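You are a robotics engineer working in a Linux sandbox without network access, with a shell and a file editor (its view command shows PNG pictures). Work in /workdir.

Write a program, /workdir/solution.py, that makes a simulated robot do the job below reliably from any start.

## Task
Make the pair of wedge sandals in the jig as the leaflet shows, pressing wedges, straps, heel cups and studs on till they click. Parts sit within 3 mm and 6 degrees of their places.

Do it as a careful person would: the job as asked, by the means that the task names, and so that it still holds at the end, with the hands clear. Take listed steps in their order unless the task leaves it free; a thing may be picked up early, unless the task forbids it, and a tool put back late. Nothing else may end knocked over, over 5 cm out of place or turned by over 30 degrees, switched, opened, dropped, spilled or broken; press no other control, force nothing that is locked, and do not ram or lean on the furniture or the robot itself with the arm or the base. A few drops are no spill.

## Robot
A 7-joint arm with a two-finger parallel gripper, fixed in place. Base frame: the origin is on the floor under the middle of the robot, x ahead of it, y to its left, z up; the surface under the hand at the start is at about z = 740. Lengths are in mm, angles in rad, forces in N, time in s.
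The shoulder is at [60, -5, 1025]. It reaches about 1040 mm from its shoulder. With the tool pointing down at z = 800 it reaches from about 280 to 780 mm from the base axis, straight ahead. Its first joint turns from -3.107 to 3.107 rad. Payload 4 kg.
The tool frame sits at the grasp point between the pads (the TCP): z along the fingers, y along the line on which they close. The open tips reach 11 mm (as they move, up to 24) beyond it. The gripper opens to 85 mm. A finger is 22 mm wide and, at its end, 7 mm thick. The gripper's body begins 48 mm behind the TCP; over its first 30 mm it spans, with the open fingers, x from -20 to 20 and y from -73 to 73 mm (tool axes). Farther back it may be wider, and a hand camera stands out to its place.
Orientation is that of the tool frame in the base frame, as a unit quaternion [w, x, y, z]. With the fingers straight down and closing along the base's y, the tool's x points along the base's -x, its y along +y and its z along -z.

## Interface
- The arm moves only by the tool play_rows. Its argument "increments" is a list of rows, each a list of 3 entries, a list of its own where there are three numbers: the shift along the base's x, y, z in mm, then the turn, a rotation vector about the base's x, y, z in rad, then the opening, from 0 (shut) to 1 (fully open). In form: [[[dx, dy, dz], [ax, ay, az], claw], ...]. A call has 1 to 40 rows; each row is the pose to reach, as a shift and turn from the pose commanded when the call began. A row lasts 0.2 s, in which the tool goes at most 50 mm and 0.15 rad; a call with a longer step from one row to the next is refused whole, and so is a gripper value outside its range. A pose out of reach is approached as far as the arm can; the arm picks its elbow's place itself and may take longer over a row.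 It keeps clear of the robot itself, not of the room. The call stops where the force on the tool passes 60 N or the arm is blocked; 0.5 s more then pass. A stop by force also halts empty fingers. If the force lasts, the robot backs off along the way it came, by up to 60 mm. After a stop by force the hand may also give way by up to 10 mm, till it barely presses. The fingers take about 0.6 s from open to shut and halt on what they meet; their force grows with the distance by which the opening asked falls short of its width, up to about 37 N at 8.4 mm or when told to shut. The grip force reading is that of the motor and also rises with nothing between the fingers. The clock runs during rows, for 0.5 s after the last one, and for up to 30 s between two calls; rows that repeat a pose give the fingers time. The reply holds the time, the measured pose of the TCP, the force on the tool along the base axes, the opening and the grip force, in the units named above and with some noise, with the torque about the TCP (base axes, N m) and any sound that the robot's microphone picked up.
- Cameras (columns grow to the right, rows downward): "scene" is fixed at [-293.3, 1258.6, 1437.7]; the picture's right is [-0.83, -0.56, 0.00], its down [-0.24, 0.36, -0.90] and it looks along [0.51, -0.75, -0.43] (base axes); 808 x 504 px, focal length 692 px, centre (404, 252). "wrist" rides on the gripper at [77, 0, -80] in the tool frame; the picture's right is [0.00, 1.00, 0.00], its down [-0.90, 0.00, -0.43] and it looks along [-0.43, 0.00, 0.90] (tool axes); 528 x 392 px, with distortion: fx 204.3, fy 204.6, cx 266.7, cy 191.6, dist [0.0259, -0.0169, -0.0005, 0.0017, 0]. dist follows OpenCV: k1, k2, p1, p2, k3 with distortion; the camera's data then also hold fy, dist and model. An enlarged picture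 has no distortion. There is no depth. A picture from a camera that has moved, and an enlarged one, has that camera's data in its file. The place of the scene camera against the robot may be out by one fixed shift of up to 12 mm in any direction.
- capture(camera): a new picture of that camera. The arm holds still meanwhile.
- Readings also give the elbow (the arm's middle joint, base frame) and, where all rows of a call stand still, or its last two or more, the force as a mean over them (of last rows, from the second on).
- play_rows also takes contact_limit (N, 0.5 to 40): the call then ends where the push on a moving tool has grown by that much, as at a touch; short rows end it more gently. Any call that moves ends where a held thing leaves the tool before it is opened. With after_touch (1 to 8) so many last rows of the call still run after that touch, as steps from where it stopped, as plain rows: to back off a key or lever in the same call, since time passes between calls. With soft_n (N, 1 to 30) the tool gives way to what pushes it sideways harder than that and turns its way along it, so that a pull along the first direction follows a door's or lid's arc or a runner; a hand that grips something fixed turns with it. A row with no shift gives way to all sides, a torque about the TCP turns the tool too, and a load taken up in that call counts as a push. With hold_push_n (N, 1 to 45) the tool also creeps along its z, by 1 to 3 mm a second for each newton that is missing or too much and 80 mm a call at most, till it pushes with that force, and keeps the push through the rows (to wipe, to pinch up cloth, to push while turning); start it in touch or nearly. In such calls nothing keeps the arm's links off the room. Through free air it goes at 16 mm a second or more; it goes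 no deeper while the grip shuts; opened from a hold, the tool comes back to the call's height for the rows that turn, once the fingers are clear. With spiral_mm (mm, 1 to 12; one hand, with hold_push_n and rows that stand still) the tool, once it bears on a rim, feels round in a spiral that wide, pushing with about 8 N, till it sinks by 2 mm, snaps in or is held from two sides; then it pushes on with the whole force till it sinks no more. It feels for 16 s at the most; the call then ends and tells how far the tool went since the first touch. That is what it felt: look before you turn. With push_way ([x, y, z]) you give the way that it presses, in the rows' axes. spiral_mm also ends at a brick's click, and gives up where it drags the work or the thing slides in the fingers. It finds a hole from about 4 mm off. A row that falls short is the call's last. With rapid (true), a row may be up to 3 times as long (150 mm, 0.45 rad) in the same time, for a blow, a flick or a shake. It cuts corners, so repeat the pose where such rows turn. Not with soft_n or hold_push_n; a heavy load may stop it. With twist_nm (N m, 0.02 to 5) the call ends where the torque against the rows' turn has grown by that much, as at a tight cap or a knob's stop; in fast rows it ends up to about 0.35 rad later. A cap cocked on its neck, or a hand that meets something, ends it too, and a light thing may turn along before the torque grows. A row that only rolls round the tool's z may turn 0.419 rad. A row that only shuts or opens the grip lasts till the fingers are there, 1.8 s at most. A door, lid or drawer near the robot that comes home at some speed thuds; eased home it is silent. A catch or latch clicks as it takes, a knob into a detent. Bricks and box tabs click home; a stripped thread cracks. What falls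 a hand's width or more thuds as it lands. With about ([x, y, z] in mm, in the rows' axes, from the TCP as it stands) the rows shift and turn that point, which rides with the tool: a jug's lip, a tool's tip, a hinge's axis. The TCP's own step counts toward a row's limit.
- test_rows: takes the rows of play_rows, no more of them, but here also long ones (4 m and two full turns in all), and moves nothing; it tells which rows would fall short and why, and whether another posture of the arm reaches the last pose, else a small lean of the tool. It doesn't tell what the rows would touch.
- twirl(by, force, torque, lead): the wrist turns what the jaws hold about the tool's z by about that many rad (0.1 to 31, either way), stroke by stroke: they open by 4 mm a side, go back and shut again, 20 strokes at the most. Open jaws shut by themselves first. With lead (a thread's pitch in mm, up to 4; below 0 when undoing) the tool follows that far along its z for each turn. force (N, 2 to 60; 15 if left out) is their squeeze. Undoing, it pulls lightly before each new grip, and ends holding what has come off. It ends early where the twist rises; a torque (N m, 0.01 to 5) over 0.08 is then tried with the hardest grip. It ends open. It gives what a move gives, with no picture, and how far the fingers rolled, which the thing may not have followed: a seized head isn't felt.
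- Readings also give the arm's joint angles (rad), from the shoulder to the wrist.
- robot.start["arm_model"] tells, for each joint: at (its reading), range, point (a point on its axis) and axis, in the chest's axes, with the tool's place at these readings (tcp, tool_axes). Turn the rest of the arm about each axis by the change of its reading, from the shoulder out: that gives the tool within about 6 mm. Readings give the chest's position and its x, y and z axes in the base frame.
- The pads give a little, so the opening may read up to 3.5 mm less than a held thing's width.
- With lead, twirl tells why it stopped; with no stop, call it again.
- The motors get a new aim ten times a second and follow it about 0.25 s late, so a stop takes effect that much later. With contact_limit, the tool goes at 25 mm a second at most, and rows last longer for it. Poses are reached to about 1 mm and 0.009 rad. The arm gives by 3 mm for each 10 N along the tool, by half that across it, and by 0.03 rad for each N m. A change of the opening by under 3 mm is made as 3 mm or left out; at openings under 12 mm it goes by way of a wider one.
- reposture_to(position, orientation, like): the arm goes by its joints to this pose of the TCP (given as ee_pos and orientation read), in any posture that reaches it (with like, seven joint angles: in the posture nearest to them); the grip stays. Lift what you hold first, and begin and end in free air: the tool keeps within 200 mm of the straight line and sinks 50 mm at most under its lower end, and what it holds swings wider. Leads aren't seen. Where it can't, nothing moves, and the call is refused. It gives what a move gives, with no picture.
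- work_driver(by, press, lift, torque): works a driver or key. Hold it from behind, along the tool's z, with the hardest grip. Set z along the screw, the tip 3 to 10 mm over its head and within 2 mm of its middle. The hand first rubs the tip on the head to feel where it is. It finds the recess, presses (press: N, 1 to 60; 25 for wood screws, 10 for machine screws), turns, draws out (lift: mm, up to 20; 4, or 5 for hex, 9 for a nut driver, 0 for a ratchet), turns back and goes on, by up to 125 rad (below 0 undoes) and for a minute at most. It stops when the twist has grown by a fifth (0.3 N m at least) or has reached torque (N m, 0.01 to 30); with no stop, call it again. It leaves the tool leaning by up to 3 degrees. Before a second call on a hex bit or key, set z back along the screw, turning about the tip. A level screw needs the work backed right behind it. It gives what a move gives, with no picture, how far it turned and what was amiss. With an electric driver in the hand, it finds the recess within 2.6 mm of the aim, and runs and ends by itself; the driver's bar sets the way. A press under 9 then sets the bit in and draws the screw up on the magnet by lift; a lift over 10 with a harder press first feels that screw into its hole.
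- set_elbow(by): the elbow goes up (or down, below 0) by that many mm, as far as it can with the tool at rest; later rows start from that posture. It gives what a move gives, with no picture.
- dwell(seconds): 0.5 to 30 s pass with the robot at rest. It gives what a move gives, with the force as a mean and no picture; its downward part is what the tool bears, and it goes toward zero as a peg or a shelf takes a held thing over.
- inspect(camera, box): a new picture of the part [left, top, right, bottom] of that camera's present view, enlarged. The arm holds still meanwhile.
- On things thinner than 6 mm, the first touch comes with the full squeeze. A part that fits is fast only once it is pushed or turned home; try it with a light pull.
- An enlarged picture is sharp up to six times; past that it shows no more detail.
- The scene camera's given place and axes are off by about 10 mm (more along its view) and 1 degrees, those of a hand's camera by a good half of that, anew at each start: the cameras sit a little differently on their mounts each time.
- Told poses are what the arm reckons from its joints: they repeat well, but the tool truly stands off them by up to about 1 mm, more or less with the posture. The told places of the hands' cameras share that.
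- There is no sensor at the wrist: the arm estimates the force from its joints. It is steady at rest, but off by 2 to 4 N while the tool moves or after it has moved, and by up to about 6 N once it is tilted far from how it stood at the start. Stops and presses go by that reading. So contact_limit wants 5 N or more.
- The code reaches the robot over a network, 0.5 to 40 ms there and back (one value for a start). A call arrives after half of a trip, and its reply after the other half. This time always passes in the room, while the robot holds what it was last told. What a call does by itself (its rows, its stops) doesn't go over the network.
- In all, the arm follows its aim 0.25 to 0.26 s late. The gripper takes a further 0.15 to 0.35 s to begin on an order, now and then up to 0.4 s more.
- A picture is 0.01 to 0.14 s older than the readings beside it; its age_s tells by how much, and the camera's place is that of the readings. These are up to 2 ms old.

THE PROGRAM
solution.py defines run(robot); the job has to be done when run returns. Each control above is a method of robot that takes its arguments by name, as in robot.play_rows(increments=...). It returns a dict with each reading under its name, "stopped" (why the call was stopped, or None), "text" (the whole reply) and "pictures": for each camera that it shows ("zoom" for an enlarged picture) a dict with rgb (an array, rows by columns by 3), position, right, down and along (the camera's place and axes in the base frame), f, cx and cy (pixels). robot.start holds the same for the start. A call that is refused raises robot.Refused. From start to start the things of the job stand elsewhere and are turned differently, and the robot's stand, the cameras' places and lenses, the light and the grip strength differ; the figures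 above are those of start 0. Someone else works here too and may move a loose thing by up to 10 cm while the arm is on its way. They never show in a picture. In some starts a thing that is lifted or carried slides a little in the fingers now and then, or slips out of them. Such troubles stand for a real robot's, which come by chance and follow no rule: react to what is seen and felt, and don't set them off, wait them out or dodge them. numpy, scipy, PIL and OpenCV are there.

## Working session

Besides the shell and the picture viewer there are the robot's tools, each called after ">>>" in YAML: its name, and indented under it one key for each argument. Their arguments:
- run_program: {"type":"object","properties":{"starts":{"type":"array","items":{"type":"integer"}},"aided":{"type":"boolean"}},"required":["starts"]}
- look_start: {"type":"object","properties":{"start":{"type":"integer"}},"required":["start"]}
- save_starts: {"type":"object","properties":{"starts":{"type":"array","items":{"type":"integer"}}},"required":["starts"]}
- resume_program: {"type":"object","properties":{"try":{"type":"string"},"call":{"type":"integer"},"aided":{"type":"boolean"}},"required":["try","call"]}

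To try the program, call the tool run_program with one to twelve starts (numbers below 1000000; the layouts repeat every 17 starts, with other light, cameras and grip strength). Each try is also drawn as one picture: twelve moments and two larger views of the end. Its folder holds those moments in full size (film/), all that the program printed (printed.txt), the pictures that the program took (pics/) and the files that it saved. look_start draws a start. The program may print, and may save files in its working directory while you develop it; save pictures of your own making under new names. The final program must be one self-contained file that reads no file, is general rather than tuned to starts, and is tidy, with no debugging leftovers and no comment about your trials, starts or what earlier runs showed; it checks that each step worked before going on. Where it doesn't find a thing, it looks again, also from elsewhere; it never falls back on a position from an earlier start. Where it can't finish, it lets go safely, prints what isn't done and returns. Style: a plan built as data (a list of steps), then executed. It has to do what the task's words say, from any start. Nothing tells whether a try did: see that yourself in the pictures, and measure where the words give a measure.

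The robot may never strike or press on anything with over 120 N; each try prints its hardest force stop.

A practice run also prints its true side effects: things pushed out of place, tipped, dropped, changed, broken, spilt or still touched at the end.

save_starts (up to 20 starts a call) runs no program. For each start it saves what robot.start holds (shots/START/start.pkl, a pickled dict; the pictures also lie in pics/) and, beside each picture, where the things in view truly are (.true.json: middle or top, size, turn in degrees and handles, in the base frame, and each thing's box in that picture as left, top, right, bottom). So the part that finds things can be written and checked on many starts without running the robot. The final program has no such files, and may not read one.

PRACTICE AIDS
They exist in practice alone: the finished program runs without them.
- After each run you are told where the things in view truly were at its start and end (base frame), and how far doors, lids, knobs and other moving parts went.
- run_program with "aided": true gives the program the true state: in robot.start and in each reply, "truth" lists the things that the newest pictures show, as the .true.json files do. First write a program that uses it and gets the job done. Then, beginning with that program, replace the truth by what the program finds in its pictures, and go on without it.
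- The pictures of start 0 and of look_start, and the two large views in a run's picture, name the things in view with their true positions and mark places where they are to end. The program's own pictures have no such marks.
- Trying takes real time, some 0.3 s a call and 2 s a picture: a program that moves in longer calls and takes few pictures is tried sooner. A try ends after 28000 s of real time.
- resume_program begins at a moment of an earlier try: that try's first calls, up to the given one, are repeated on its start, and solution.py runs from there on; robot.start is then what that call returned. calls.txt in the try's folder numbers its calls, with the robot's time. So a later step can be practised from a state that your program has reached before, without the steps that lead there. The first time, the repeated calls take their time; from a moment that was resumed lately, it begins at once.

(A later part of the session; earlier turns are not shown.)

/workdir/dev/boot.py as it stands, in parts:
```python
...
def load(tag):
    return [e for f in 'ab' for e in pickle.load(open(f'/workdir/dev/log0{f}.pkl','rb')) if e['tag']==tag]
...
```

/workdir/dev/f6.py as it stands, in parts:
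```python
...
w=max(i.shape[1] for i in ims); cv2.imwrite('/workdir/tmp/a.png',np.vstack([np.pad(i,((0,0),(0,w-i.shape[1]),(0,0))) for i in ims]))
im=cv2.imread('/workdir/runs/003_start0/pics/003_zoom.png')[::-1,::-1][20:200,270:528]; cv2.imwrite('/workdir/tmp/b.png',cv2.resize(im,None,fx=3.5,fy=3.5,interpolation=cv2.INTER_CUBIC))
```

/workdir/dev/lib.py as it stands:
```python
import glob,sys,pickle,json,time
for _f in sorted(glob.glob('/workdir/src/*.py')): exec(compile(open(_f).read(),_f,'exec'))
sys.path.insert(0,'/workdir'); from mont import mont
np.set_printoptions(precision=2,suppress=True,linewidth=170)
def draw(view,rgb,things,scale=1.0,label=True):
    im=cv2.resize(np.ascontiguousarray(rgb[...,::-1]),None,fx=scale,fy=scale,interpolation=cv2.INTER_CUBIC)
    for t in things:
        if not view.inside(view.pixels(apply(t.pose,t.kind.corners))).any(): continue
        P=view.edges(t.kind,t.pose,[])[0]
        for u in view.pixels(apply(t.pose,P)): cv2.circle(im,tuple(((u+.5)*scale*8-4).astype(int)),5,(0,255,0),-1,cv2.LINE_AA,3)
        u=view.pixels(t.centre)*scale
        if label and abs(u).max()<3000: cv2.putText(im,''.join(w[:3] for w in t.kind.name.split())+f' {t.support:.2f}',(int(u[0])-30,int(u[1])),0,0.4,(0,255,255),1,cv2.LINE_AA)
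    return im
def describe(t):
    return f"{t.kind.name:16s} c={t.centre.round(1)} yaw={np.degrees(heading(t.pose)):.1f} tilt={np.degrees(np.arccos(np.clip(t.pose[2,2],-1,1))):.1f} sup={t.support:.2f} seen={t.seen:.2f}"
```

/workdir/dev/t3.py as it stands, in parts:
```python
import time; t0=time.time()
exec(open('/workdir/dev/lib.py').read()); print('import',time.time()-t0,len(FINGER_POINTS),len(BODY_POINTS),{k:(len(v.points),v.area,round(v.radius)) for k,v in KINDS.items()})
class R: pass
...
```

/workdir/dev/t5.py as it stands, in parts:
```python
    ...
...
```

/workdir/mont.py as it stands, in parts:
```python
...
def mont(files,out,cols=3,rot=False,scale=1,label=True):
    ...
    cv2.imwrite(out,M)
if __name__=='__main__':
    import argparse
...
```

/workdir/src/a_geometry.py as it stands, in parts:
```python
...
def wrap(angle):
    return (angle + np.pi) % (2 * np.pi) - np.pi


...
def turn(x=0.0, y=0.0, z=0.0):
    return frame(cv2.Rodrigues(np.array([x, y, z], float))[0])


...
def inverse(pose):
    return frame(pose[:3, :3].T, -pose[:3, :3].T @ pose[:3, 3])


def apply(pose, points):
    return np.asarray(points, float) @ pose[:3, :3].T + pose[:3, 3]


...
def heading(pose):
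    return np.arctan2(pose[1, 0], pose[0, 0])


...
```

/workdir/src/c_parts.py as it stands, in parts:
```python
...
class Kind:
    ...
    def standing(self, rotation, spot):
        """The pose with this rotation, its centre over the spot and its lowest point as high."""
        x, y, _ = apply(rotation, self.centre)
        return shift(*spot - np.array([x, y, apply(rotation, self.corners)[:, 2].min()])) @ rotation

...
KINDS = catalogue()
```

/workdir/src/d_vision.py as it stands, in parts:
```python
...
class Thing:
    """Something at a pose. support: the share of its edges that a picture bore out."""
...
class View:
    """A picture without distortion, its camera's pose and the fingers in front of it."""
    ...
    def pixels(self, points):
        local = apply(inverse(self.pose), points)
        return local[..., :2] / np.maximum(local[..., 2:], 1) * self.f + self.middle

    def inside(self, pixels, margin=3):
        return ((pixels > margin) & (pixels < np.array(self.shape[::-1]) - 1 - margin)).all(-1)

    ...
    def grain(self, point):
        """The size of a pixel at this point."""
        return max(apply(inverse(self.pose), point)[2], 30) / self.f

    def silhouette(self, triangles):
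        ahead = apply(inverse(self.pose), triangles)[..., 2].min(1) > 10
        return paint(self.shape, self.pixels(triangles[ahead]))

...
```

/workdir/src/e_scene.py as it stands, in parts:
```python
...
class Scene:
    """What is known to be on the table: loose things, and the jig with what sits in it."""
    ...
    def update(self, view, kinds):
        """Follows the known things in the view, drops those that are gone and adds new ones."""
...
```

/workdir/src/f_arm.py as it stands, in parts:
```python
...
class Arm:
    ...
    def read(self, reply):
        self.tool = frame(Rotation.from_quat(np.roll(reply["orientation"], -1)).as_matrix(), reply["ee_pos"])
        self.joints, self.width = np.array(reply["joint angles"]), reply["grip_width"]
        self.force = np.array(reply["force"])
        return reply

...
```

>>> run_program:
  starts: [10,11,12,13,14,15,16]
  aided: true

```text
start 10: the program ran to its end; ended at 52 s after 37 calls; force stops 0; side effects: none; picture: runs/011_start10/film.png
truly, at the start (base frame, mm): left outsole middle [391.0, 281.0, 752.0], turned -91.0 degrees; left midsole middle [393.0, 407.0, 744.0], turned -83.0 degrees; large flower middle [672.0, -53.0, 743.0], turned -44.0 degrees; small flower middle [684.0, 196.0, 743.0], turned 170.0 degrees; right outsole middle [400.0, -103.0, 752.0], turned -90.0 degrees; right midsole middle [400.0, -209.0, 744.0], turned -90.0 degrees; large flower middle [589.0, 142.0, 743.0], turned 100.0 degrees; small flower middle [705.0, -170.0, 743.0], turned 180.0 degrees; left cork wedge middle [338.0, 610.0, 758.0], turned 16.0 degrees; left toe strap middle [513.0, 579.0, 755.0], turned -63.0 degrees; narrow strap middle [660.0, 477.0, 749.0], turned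 -95.0 degrees; instep strap middle [585.0, 362.0, 755.0], turned -159.0 degrees; heel cup middle [707.0, 392.0, 761.0], turned 71.0 degrees; flower stud middle [608.0, 230.0, 746.0], turned -72.0 degrees; right cork wedge middle [409.0, -387.0, 758.0], turned 158.0 degrees; right toe strap middle [571.0, -115.0, 760.0], turned 82.0 degrees
truly, at the end (base frame, mm): left outsole middle [391.0, 281.0, 752.0], turned -91.0 degrees; left midsole middle [393.0, 407.0, 744.0], turned -83.0 degrees; large flower middle [672.0, -53.0, 743.0], turned -44.0 degrees; small flower middle [684.0, 196.0, 743.0], turned 170.0 degrees; right outsole middle [400.0, -103.0, 752.0], turned -90.0 degrees; right midsole middle [400.0, -209.0, 744.0], turned -90.0 degrees; large flower middle [589.0, 142.0, 743.0], turned 100.0 degrees; small flower middle [705.0, -170.0, 743.0], turned 180.0 degrees; left cork wedge middle [338.0, 610.0, 758.0], turned 16.0 degrees; left toe strap middle [513.0, 579.0, 755.0], turned -63.0 degrees; narrow strap middle [660.0, 477.0, 749.0], turned -95.0 degrees; instep strap middle [585.0, 362.0, 755.0], turned -159.0 degrees; heel cup middle [707.0, 392.0, 761.0], turned 71.0 degrees; right cork wedge middle [409.0, -387.0, 758.0], turned 158.0 degrees; right toe strap middle [571.0, -115.0, 760.0], turned 82.0 degrees; narrow strap middle [623.0, -334.0, 752.0], turned 132.0 degrees

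start 11: the program ran to its end; ended at 53 s after 37 calls; force stops 0; side effects: none; picture: runs/011_start11/film.png
truly, at the start (base frame, mm): left outsole middle [461.0, 242.0, 752.0], turned -95.0 degrees; left midsole middle [461.0, 384.0, 744.0], turned -87.0 degrees; large flower middle [652.0, 138.0, 743.0], turned 135.0 degrees; right outsole middle [461.0, -154.0, 752.0], turned -89.0 degrees; right midsole middle [447.0, -258.0, 744.0], turned -93.0 degrees; large flower middle [735.0, -29.0, 743.0], turned 57.0 degrees; small flower middle [649.0, -42.0, 743.0], turned -5.0 degrees; left cork wedge middle [437.0, 529.0, 758.0], turned -71.0 degrees; left toe strap middle [684.0, 324.0, 751.0], turned -104.0 degrees; narrow strap middle [632.0, 590.0, 749.0], turned 22.0 degrees; instep strap middle [723.0, 148.0, 780.0], turned 93.0 degrees; heel cup middle [747.0, -142.0, 761.0], turned -55.0 degrees; flower stud middle [744.0, 420.0, 746.0], turned -178.0 degrees; right cork wedge middle [450.0, -365.0, 758.0], turned -90.0 degrees; right toe strap middle [512.0, -510.0, 751.0], turned -93.0 degrees; narrow strap middle [619.0, -356.0, 754.0], turned -171.0 degrees
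truly, at the end (base frame, mm): left outsole middle [461.0, 242.0, 752.0], turned -95.0 degrees; left midsole middle [461.0, 384.0, 744.0], turned -87.0 degrees; large flower middle [652.0, 138.0, 743.0], turned 135.0 degrees; small flower middle [699.0, 55.0, 743.0], turned 88.0 degrees; right outsole middle [461.0, -154.0, 752.0], turned -89.0 degrees; right midsole middle [447.0, -258.0, 744.0], turned -93.0 degrees; large flower middle [735.0, -29.0, 743.0], turned 57.0 degrees; small flower middle [649.0, -42.0, 743.0], turned -5.0 degrees; left cork wedge middle [437.0, 529.0, 758.0], turned -71.0 degrees; left toe strap middle [684.0, 324.0, 751.0], turned -104.0 degrees; narrow strap middle [632.0, 590.0, 749.0], turned 22.0 degrees; instep strap middle [723.0, 148.0, 780.0], turned 93.0 degrees; heel cup middle [747.0, -142.0, 761.0], turned -55.0 degrees; right cork wedge middle [450.0, -365.0, 758.0], turned -90.0 degrees; right toe strap middle [512.0, -510.0, 751.0], turned -93.0 degrees; narrow strap middle [619.0, -356.0, 754.0], turned -171.0 degrees

start 12: the program ran to its end; ended at 53 s after 37 calls; force stops 0; side effects: none; picture: runs/011_start12/film.png
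truly, at the start (base frame, mm): left outsole middle [444.0, 205.0, 752.0], turned -90.0 degrees; left midsole middle [457.0, 312.0, 744.0], turned -94.0 degrees; large flower middle [706.0, 114.0, 743.0], turned -137.0 degrees; small flower middle [735.0, -10.0, 743.0], turned -80.0 degrees; right outsole middle [436.0, -192.0, 752.0], turned -92.0 degrees; right midsole middle [464.0, -309.0, 744.0], turned -86.0 degrees; large flower middle [640.0, -113.0, 743.0], turned -90.0 degrees; left cork wedge middle [424.0, 468.0, 758.0], turned -116.0 degrees; left toe strap middle [738.0, 484.0, 751.0], turned 123.0 degrees; narrow strap middle [822.0, 303.0, 749.0], turned -24.0 degrees; instep strap middle [601.0, 387.0, 755.0], turned 22.0 degrees; heel cup middle [740.0, 212.0, 761.0], turned 36.0 degrees; flower stud middle [643.0, 40.0, 746.0], turned 6.0 degrees; right cork wedge middle [457.0, -464.0, 758.0], turned 72.0 degrees; right toe strap middle [719.0, -215.0, 751.0], turned 160.0 degrees; narrow strap middle [730.0, -336.0, 749.0], turned -94.0 degrees
truly, at the end (base frame, mm): left outsole middle [444.0, 205.0, 752.0], turned -90.0 degrees; left midsole middle [457.0, 312.0, 744.0], turned -94.0 degrees; large flower middle [706.0, 114.0, 743.0], turned -137.0 degrees; small flower middle [735.0, -10.0, 743.0], turned -80.0 degrees; right outsole middle [436.0, -192.0, 752.0], turned -92.0 degrees; right midsole middle [464.0, -309.0, 744.0], turned -86.0 degrees; large flower middle [640.0, -113.0, 743.0], turned -90.0 degrees; left cork wedge middle [424.0, 468.0, 758.0], turned -116.0 degrees; left toe strap middle [738.0, 484.0, 751.0], turned 123.0 degrees; narrow strap middle [822.0, 303.0, 749.0], turned -24.0 degrees; instep strap middle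 [601.0, 387.0, 755.0], turned 22.0 degrees; heel cup middle [740.0, 212.0, 761.0], turned 36.0 degrees; right cork wedge middle [457.0, -464.0, 758.0], turned 72.0 degrees; right toe strap middle [719.0, -215.0, 751.0], turned 160.0 degrees; narrow strap middle [730.0, -336.0, 749.0], turned -94.0 degrees; instep strap middle [730.0, -72.0, 754.0], turned -131.0 degrees

start 13: the program ran to its end; ended at 54 s after 37 calls; force stops 0; side effects: none; picture: runs/011_start13/film.png
truly, at the start (base frame, mm): left outsole middle [221.0, 432.0, 752.0], turned -43.0 degrees; left midsole middle [132.0, 514.0, 744.0], turned -45.0 degrees; large flower middle [353.0, 782.0, 743.0], turned 11.0 degrees; small flower middle [343.0, 687.0, 743.0], turned 6.0 degrees; right outsole middle [489.0, 123.0, 752.0], turned -46.0 degrees; right midsole middle [572.0, 65.0, 744.0], turned -45.0 degrees; large flower middle [578.0, 346.0, 743.0], turned -42.0 degrees; small flower middle [671.0, 357.0, 743.0], turned -96.0 degrees; left cork wedge middle [22.0, 586.0, 758.0], turned 141.0 degrees; left toe strap middle [152.0, 709.0, 756.0], turned -62.0 degrees; narrow strap middle [423.0, 587.0, 749.0], turned -178.0 degrees; instep strap middle [258.0, 644.0, 755.0], turned 87.0 degrees; heel cup middle [465.0, 476.0, 761.0], turned -77.0 degrees; flower stud middle [538.0, 275.0, 746.0], turned -134.0 degrees; right cork wedge middle [695.0, -59.0, 758.0], turned -91.0 degrees; right toe strap middle [651.0, 238.0, 761.0], turned 15.0 degrees
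truly, at the end (base frame, mm): left outsole middle [221.0, 432.0, 752.0], turned -43.0 degrees; left midsole middle [132.0, 514.0, 744.0], turned -45.0 degrees; large flower middle [353.0, 782.0, 743.0], turned 11.0 degrees; small flower middle [343.0, 687.0, 743.0], turned 6.0 degrees; right outsole middle [489.0, 123.0, 752.0], turned -46.0 degrees; right midsole middle [572.0, 65.0, 744.0], turned -45.0 degrees; large flower middle [578.0, 346.0, 743.0], turned -42.0 degrees; small flower middle [671.0, 357.0, 743.0], turned -96.0 degrees; left cork wedge middle [22.0, 586.0, 758.0], turned 141.0 degrees; left toe strap middle [152.0, 709.0, 756.0], turned -62.0 degrees; narrow strap middle [423.0, 587.0, 749.0], turned -178.0 degrees; instep strap middle [258.0, 644.0, 755.0], turned 87.0 degrees; heel cup middle [465.0, 476.0, 761.0], turned -77.0 degrees; flower stud middle [538.0, 275.0, 746.0], turned -134.0 degrees; right cork wedge middle [695.0, -59.0, 758.0], turned -91.0 degrees; right toe strap middle [651.0, 238.0, 761.0], turned 15.0 degrees

start 14: the program ran to its end; ended at 53 s after 37 calls; force stops 0; side effects: none; picture: runs/011_start14/film.png
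truly, at the start (base frame, mm): left outsole middle [360.0, 240.0, 752.0], turned -86.0 degrees; left midsole middle [390.0, 351.0, 744.0], turned -90.0 degrees; large flower middle [699.0, -56.0, 743.0], turned -146.0 degrees; small flower middle [667.0, 34.0, 743.0], turned 37.0 degrees; right outsole middle [394.0, -149.0, 752.0], turned -97.0 degrees; right midsole middle [400.0, -259.0, 744.0], turned -90.0 degrees; large flower middle [603.0, -20.0, 743.0], turned -79.0 degrees; small flower middle [679.0, 100.0, 743.0], turned 159.0 degrees; left cork wedge middle [430.0, 536.0, 758.0], turned 144.0 degrees; left toe strap middle [733.0, 457.0, 751.0], turned 123.0 degrees; narrow strap middle [599.0, 174.0, 752.0], turned 118.0 degrees; instep strap middle [635.0, 337.0, 752.0], turned 13.0 degrees; heel cup middle [659.0, 169.0, 761.0], turned -77.0 degrees; right cork wedge middle [418.0, -429.0, 758.0], turned 41.0 degrees; right toe strap middle [715.0, -177.0, 751.0], turned -102.0 degrees; narrow strap middle [606.0, -166.0, 753.0], turned 103.0 degrees
truly, at the end (base frame, mm): right outsole middle [394.0, -149.0, 752.0], turned -97.0 degrees; right midsole middle [400.0, -259.0, 744.0], turned -90.0 degrees; left cork wedge middle [430.0, 536.0, 758.0], turned 144.0 degrees; left toe strap middle [733.0, 457.0, 751.0], turned 123.0 degrees; right cork wedge middle [418.0, -429.0, 758.0], turned 41.0 degrees; right toe strap middle [715.0, -177.0, 751.0], turned -102.0 degrees; narrow strap middle [606.0, -166.0, 753.0], turned 103.0 degrees; instep strap middle [619.0, -276.0, 754.0], turned 90.0 degrees; heel cup middle [688.0, -310.0, 761.0], turned -60.0 degrees; shoe carton middle [850.0, -410.0, 795.0], turned 0.0 degrees; strap holder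 middle [575.0, -255.0, 747.0], turned -90.0 degrees

start 15: the program ran to its end; ended at 52 s after 37 calls; force stops 0; side effects: none; picture: runs/011_start15/film.png
truly, at the start (base frame, mm): left outsole middle [394.0, 230.0, 752.0], turned -89.0 degrees; left midsole middle [390.0, 350.0, 744.0], turned -85.0 degrees; large flower middle [701.0, 317.0, 743.0], turned 46.0 degrees; right outsole middle [389.0, -156.0, 752.0], turned -87.0 degrees; right midsole middle [400.0, -259.0, 744.0], turned -90.0 degrees; large flower middle [600.0, -61.0, 743.0], turned -98.0 degrees; left cork wedge middle [372.0, 539.0, 758.0], turned 71.0 degrees; left toe strap middle [662.0, 210.0, 751.0], turned 30.0 degrees; narrow strap middle [617.0, 297.0, 752.0], turned -59.0 degrees; instep strap middle [543.0, 165.0, 780.0], turned 104.0 degrees; heel cup middle [603.0, 87.0, 761.0], turned 5.0 degrees; flower stud middle [497.0, -85.0, 746.0], turned -55.0 degrees; right cork wedge middle [390.0, -373.0, 758.0], turned -93.0 degrees; right toe strap middle [695.0, -381.0, 751.0], turned -163.0 degrees; narrow strap middle [644.0, -44.0, 753.0], turned -150.0 degrees; instep strap middle [677.0, -154.0, 750.0], turned 130.0 degrees
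truly, at the end (base frame, mm): left outsole middle [394.0, 230.0, 752.0], turned -89.0 degrees; left midsole middle [390.0, 350.0, 744.0], turned -85.0 degrees; large flower middle [701.0, 317.0, 743.0], turned 46.0 degrees; right outsole middle [389.0, -156.0, 752.0], turned -87.0 degrees; right midsole middle [400.0, -259.0, 744.0], turned -90.0 degrees; large flower middle [600.0, -61.0, 743.0], turned -98.0 degrees; left cork wedge middle [372.0, 539.0, 758.0], turned 71.0 degrees; left toe strap middle [662.0, 210.0, 751.0], turned 30.0 degrees; narrow strap middle [617.0, 297.0, 752.0], turned -59.0 degrees; instep strap middle [543.0, 165.0, 780.0], turned 104.0 degrees; heel cup middle [603.0, 87.0, 761.0], turned 5.0 degrees; right cork wedge middle [390.0, -373.0, 758.0], turned -93.0 degrees; right toe strap middle [695.0, -381.0, 751.0], turned -163.0 degrees; narrow strap middle [644.0, -44.0, 753.0], turned -150.0 degrees; instep strap middle [677.0, -154.0, 750.0], turned 130.0 degrees; heel cup middle [595.0, 29.0, 761.0], turned -1.0 degrees

start 16: the program ran to its end; ended at 52 s after 37 calls; force stops 0; side effects: none; picture: runs/011_start16/film.png
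truly, at the start (base frame, mm): left outsole middle [392.0, 350.0, 752.0], turned -96.0 degrees; left midsole middle [400.0, 459.0, 744.0], turned -90.0 degrees; large flower middle [696.0, 219.0, 743.0], turned -40.0 degrees; small flower middle [658.0, 73.0, 743.0], turned 81.0 degrees; right outsole middle [401.0, -39.0, 752.0], turned -87.0 degrees; right midsole middle [400.0, -159.0, 744.0], turned -90.0 degrees; large flower middle [587.0, 39.0, 743.0], turned 98.0 degrees; small flower middle [591.0, 256.0, 743.0], turned 66.0 degrees; left cork wedge middle [391.0, 620.0, 758.0], turned -128.0 degrees; left toe strap middle [653.0, 594.0, 751.0], turned -77.0 degrees; narrow strap middle [708.0, 481.0, 749.0], turned -30.0 degrees; instep strap middle [675.0, 337.0, 750.0], turned 30.0 degrees; heel cup middle [591.0, 192.0, 761.0], turned -90.0 degrees; flower stud middle [668.0, -97.0, 746.0], turned -18.0 degrees; right cork wedge middle [454.0, -351.0, 758.0], turned -19.0 degrees; right toe strap middle [688.0, -193.0, 751.0], turned -77.0 degrees
truly, at the end (base frame, mm): left outsole middle [392.0, 350.0, 752.0], turned -96.0 degrees; left midsole middle [400.0, 459.0, 744.0], turned -90.0 degrees; large flower middle [696.0, 219.0, 743.0], turned -40.0 degrees; small flower middle [658.0, 73.0, 743.0], turned 81.0 degrees; right outsole middle [401.0, -39.0, 752.0], turned -87.0 degrees; right midsole middle [400.0, -159.0, 744.0], turned -90.0 degrees; large flower middle [587.0, 39.0, 743.0], turned 98.0 degrees; small flower middle [591.0, 256.0, 743.0], turned 66.0 degrees; left cork wedge middle [391.0, 620.0, 758.0], turned -128.0 degrees; left toe strap middle [653.0, 594.0, 751.0], turned -77.0 degrees; narrow strap middle [708.0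, 481.0, 749.0], turned -30.0 degrees; instep strap middle [675.0, 337.0, 750.0], turned 30.0 degrees; heel cup middle [591.0, 192.0, 761.0], turned -90.0 degrees; flower stud middle [668.0, -97.0, 746.0], turned -18.0 degrees; right cork wedge middle [454.0, -351.0, 758.0], turned -19.0 degrees; right toe strap middle [688.0, -193.0, 751.0], turned -77.0 degrees
```

```bash
cd /workdir; grep CAL runs/011*/trace.txt
cat > dev/t4.py <<'E'
import os; os.environ['OPENBLAS_NUM_THREADS']='1'
exec(open('/workdir/dev/lib.py').read()); cv2.setNumThreads(1)
def data(s): return pickle.load(open(sorted(glob.glob(f'/workdir/runs/009_start{s}/log.pkl')+glob.glob(f'/workdir/runs/01[01]_start{s}/log.pkl'))[0],'rb'))
def mkview(e): return View(e['pic'],e['tool']@e['mount'],e['fingers'],e['blue'])
def truths(d):
    T={}
    for e in d['log']:
        for t in e['truth'] or []: T[(t['name'],*t['centre'])]=t
    return list(T.values())
def one(s,show=False):
    d=data(s); sc=Scene(); sc.built=[Thing(KINDS['jig'],d['jig'])]; sc.floor=d['floor']; ims=[]; t0=time.process_time()
    for e in d['log']:
        if e.get('tag')!='survey': continue
        v=mkview(e); sc.update(v,[k for k in KINDS.values() if k.name!='jig'])
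        if show: ims.append(draw(v,e['pic']['rgb'],sc.loose)[::-1,::-1] if 0 else draw(v,e['pic']['rgb'],sc.loose))
    out=[f'start {s}: {time.process_time()-t0:.0f}s']; left=list(sc.loose); sup=[]
    for t in truths(d):
        n=t['name'].replace('cork ','').replace('flower stud','stud'); c=[x for x in left if x.kind.name==n and np.linalg.norm(x.centre-t['centre'])<6]
        if c: left.remove(c[0]); sup.append(c[0].support)
        else: out.append(f"  MISSING {n} {t['centre']} tilt {t['tilt']}")
    out[0]+=f' found {len(sup)} minsup {min(sup):.2f}; '+' '.join(f"{x.kind.name}{apply(inverse(d['jig']),x.pose[:3,3])[:2].round()}/{np.degrees(wrap(heading(x.pose)-heading(d['jig']))):.0f}/{x.support:.2f}" for x in left if not x.kind.pinches)
    out+=['  EXTRA '+describe(x) for x in left if x.kind.pinches]
    if show: mont(ims,'/workdir/tmp/a.png',4,scale=.75)
    pickle.dump([(t.kind.name,t.pose,t.support) for t in sc.loose],open(f'/workdir/tmp/scene{s}.pkl','wb'))
    return '\n'.join(out)
if __name__=='__main__':
    S=[int(a) for a in sys.argv[1:]] or range(17)
    if len(S)==1: print(one(S[0],True))
    else:
        import multiprocessing as mp
        with mp.Pool(2) as p:
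            for o in p.imap(one,S): print(o,flush=True)
E
python3 dev/t4.py 0
```

```text
runs/011_start10/trace.txt:CAL [0.91, 0.92, 0.85, 0.91] [-4.24 -7.11 12.24] [ 0.39  6.69 -0.76] jig [407.83 100.15 749.83] [  0.    -0.02 -89.94] worst 0.9
runs/011_start11/trace.txt:CAL [0.9, 0.92, 0.86, 0.9] [-0.99 -0.22 11.14] [0.54 0.47 1.53] jig [459.72  50.84 749.33] [  0.35   0.01 -90.35] worst 2.5
runs/011_start12/trace.txt:CAL [0.87, 0.9, 0.85, 0.87] [-1.17 -4.33 -3.19] [-6.49 -1.3  -8.95] jig [458.3   -0.04 749.25] [  0.07   0.06 -90.02] worst 1.4
runs/011_start13/trace.txt:CAL [0.92, 0.93, 0.86, 0.89] [ 2.11 -6.66 -7.28] [  5.23   4.94 -13.86] jig [359.58 288.88 749.32] [  0.08  -0.09 -44.78] worst 0.7
runs/011_start14/trace.txt:CAL [0.89, 0.92, 0.86, 0.89] [ 0.74 -1.48  3.66] [-3.29 -8.64 -1.22] jig [408.28  50.04 750.23] [  0.02  -0.06 -90.15] worst 1.0
runs/011_start15/trace.txt:CAL [0.87, 0.9, 0.83, 0.87] [-0.23 -5.64 -0.74] [4.07 5.71 1.85] jig [408.63  49.53 749.47] [  0.09  -0.07 -90.04] worst 0.8
runs/011_start16/trace.txt:CAL [0.91, 0.94, 0.88, 0.91] [-7.87  5.36  1.9 ] [5.21 1.34 1.75] jig [407.69 148.88 750.5 ] [ -0.08  -0.09 -90.01] worst 1.5
start 0: 23s found 13 minsup 0.66; right rack[315. 160.]/3/0.79 left rack[-306.  166.]/0/0.74
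  MISSING left wedge [404.0, 539.0, 758.0] tilt 0
  MISSING stud [691.0, 305.0, 746.0] tilt 0
  MISSING right toe strap [629.0, -414.0, 755.0] tilt 87
  EXTRA narrow strap     c=[631.3   4.5 749.2] yaw=-53.8 tilt=90.0 sup=0.87 seen=1.00
  EXTRA heel cup         c=[399.4 442.2 760.9] yaw=5.8 tilt=3.0 sup=0.53 seen=1.00
  EXTRA narrow strap     c=[848.3 210.9 772. ] yaw=153.5 tilt=11.5 sup=0.79 seen=0.76
  EXTRA instep strap     c=[ 715.9 -131.8  750.1] yaw=-86.1 tilt=90.0 sup=0.89 seen=1.00
```

View /workdir/tmp/a.png

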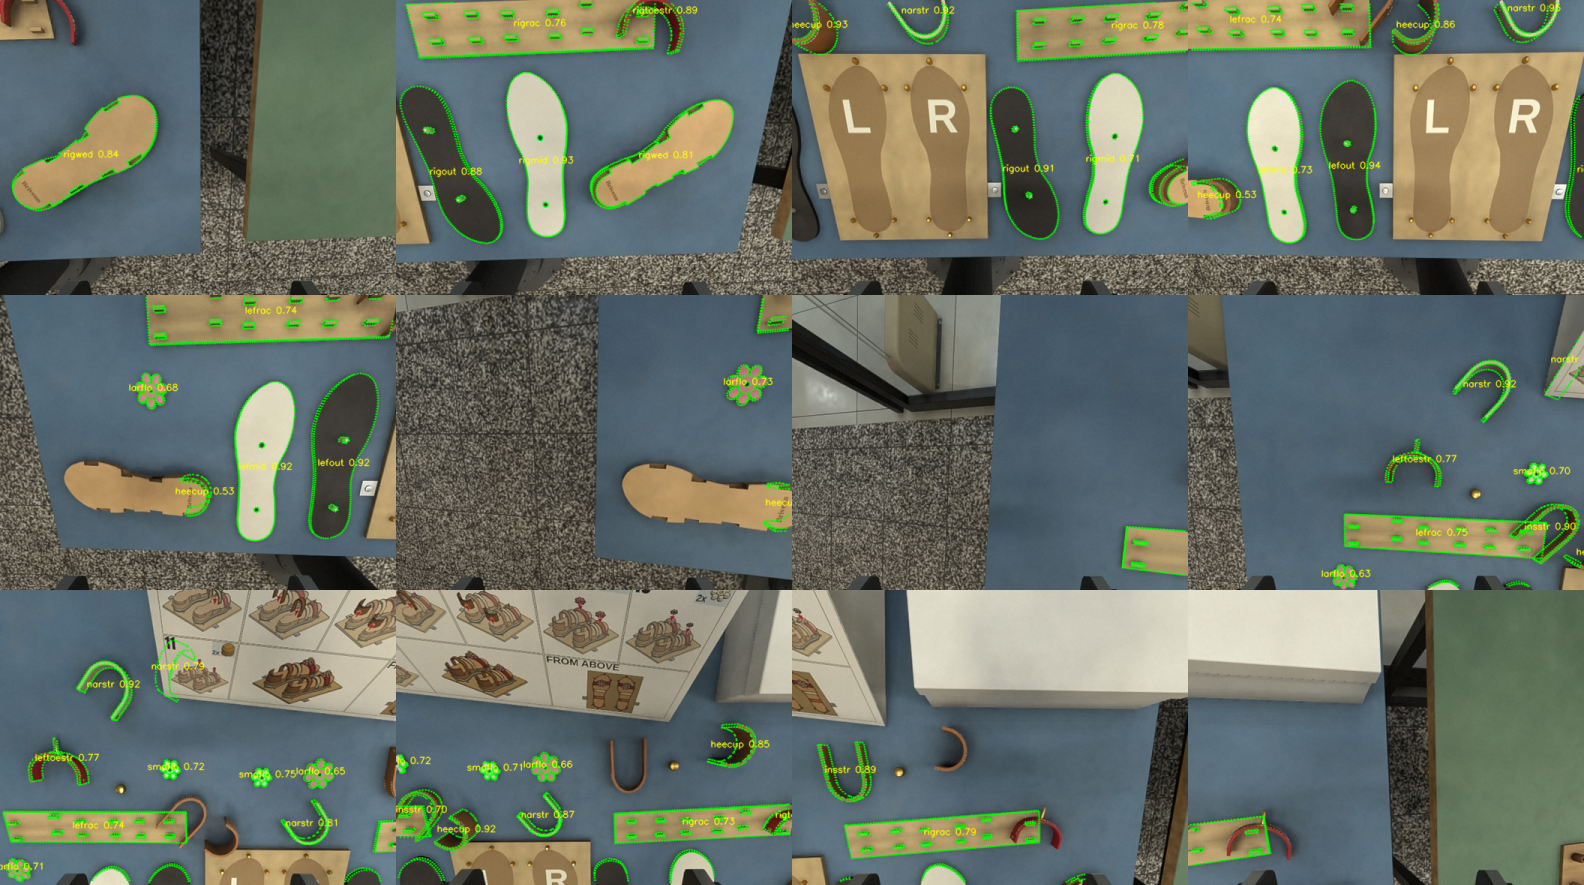

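```bash
cd /workdir
cat > dev/t5.py <<'E'
import sys; sys.argv=sys.argv[:1]; __name__='x'
exec(open('/workdir/dev/t4.py').read())
P={}; ims=[]; st=[]
for s in range(17):
    d=data(s); T=truths(d); J=inverse(d['jig'])
    print(s,[(t['name'],apply(J,t['centre']).round().tolist(),round(t['yaw']-np.degrees(heading(d['jig']))),t['size']) for t in T if t['name'] not in ('strap holder',) and t['name'].replace('cork ','').replace('flower stud','stud') not in KINDS])
    for e in d['log']:
        if e.get('tag')=='wide' and s in (3,5,11) : ims.append(e['pic']['rgb'][...,::-1])
        if e.get('tag')!='survey': continue
        v=mkview(e)
        for t in T:
            n=t['name']; c=np.array(t['centre'])
            if not v.inside(v.pixels(c),40): continue
            if n=='flower stud':
                u=v.pixels(c).round().astype(int); r=int(4.5/v.grain(c)); P.setdefault('stud',[]).append(v.tint[u[1]-r:u[1]+r+1,u[0]-r:u[0]+r+1].reshape(-1,3))
                if len(st)<s*3+3: st.append(cv2.resize(e['pic']['rgb'][u[1]-16:u[1]+16,u[0]-16:u[0]+16,::-1],None,fx=4,fy=4))
            elif n.replace('cork ','') in KINDS and t['tilt']==0 and 'strap' not in n:
                k=KINDS[n.replace('cork ','')]; pose=k.standing(turn(z=np.radians(t['yaw'])),[*c[:2],d['floor']]); m=cv2.erode(v.silhouette(apply(pose,k.mesh.triangles)),np.ones((5,5)))>0
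                if m.any(): P.setdefault(n.split()[-1] if 'flower' not in n else n,[]).append(v.tint[m][::7])
for k,p in P.items():
    print(k,*np.percentile(np.vstack(p),[3,15,50,85,97],axis=0).T.round(2))
mont(ims[:12],'/workdir/tmp/a.png',4,scale=.7); mont(st[:48],'/workdir/tmp/b.png',12)
E
python3 dev/t5.py
```

```text
0 []
1 []
2 []
3 []
4 []
5 []
6 []
7 []
8 []
9 []
10 []
11 []
12 []
13 []
14 []
15 []
16 []
wedge [0.77 0.84 0.88 0.92 1.02] [0.03 0.04 0.05 0.05 0.06] [-0.34  0.25  0.35  0.41  0.45]
outsole [0.41 0.44 0.46 0.48 0.5 ] [-0.04 -0.03 -0.02 -0.01  0.  ] [-0.82 -0.69 -0.6  -0.51 -0.45]
midsole [0.34 0.43 0.45 0.47 0.49] [-0.    0.    0.01  0.02  0.03] [0.55 0.6  0.66 0.71 0.73]
large flower [0.64 0.68 0.71 0.75 0.88] [-0.3  -0.26 -0.24 -0.22 -0.19] [-0.32  0.18  0.38  0.45  0.48]
small flower [0.38 0.43 0.45 0.48 0.56] [-0.    0.    0.01  0.01  0.03] [-0.21  0.38  0.62  0.7   0.75]
stud [0.63 0.82 1.11 1.39 1.54] [0.13 0.18 0.22 0.27 0.31] [-0.62 -0.3   0.21  0.62  0.74]
cup [0.77 0.91 1.09 1.25 1.4 ] [-0.1  -0.07 -0.02  0.02  0.05] [-1.17 -0.97 -0.62 -0.07  0.11]
```

View /workdir/tmp/a.png

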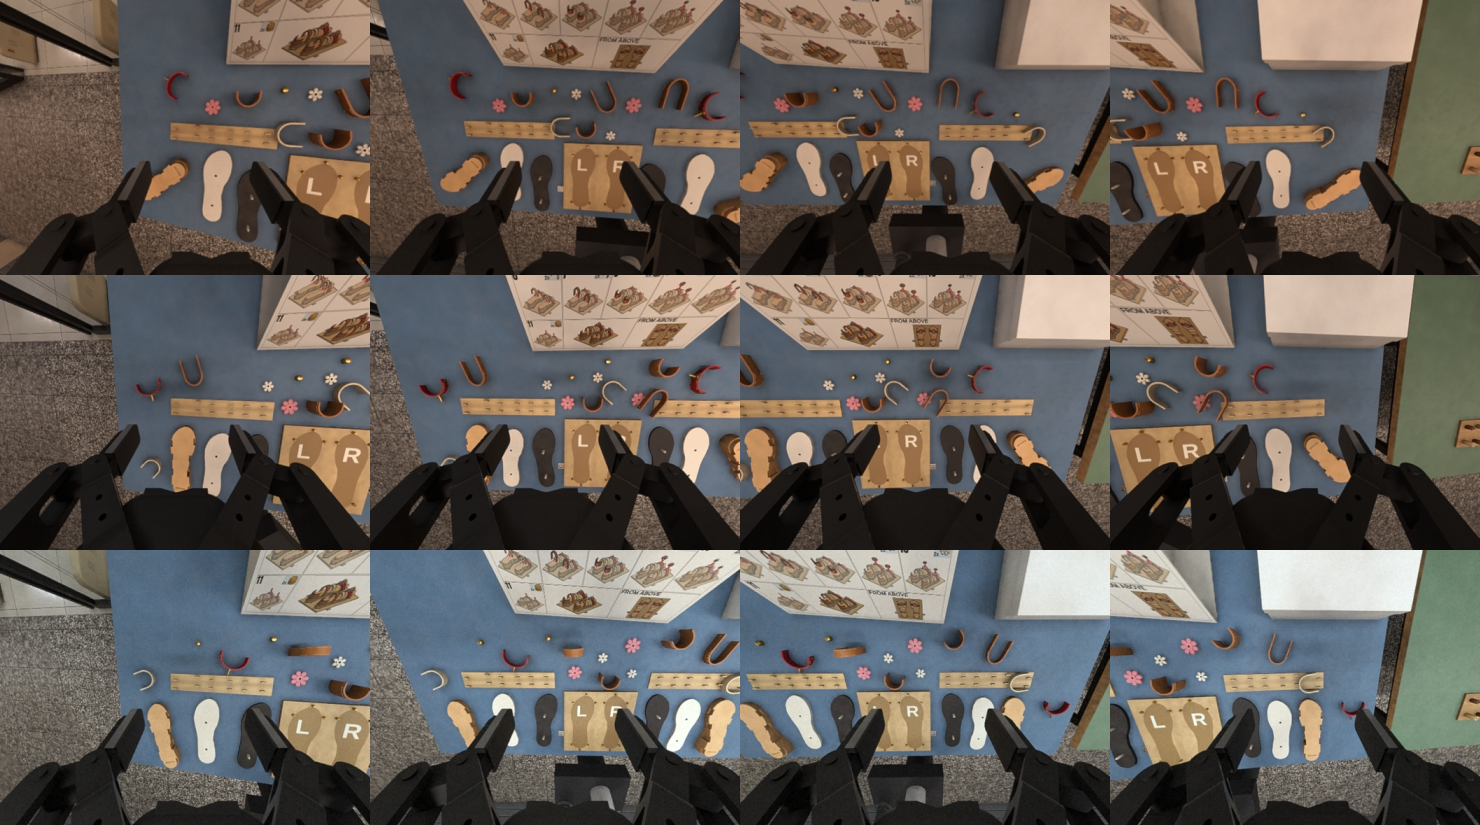

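View /workdir/tmp/b.png

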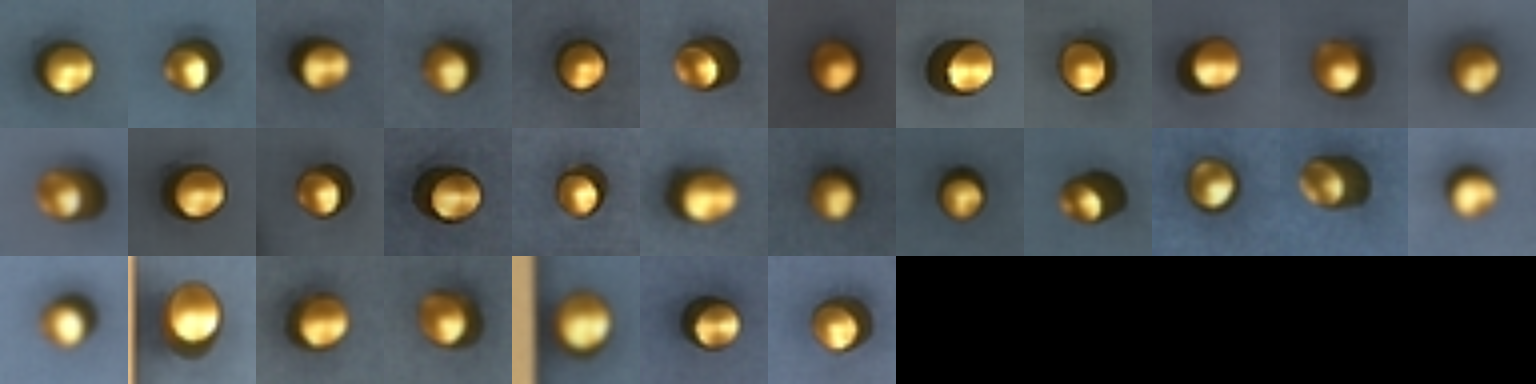

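```bash
cd /workdir; ls; wc -l src/*.py dev/*.py
```

```text
build.sh
dev
dev_base.py
kin.py
mont.py
pics
runs
shots
solution.py
src
start0
tmp
   76 src/a_geometry.py
  116 src/b_mesh.py
  237 src/c_parts.py
  229 src/d_vision.py
  159 src/e_scene.py
  163 src/f_arm.py
   84 src/h_job.py
   67 dev/arm0.py
   25 dev/b1.py
   31 dev/boot.py
   33 dev/debug.py
   13 dev/f1.py
   23 dev/f2.py
   26 dev/f3.py
   10 dev/f4.py
   24 dev/f5.py
   18 dev/f6.py
   10 dev/f7.py
    9 dev/f8.py
   15 dev/lib.py
   12 dev/run_survey.py
   73 dev/shapefit.py
    9 dev/t1.py
   15 dev/t2.py
   11 dev/t3.py
   32 dev/t4.py
   22 dev/t5.py
 1542 total
```

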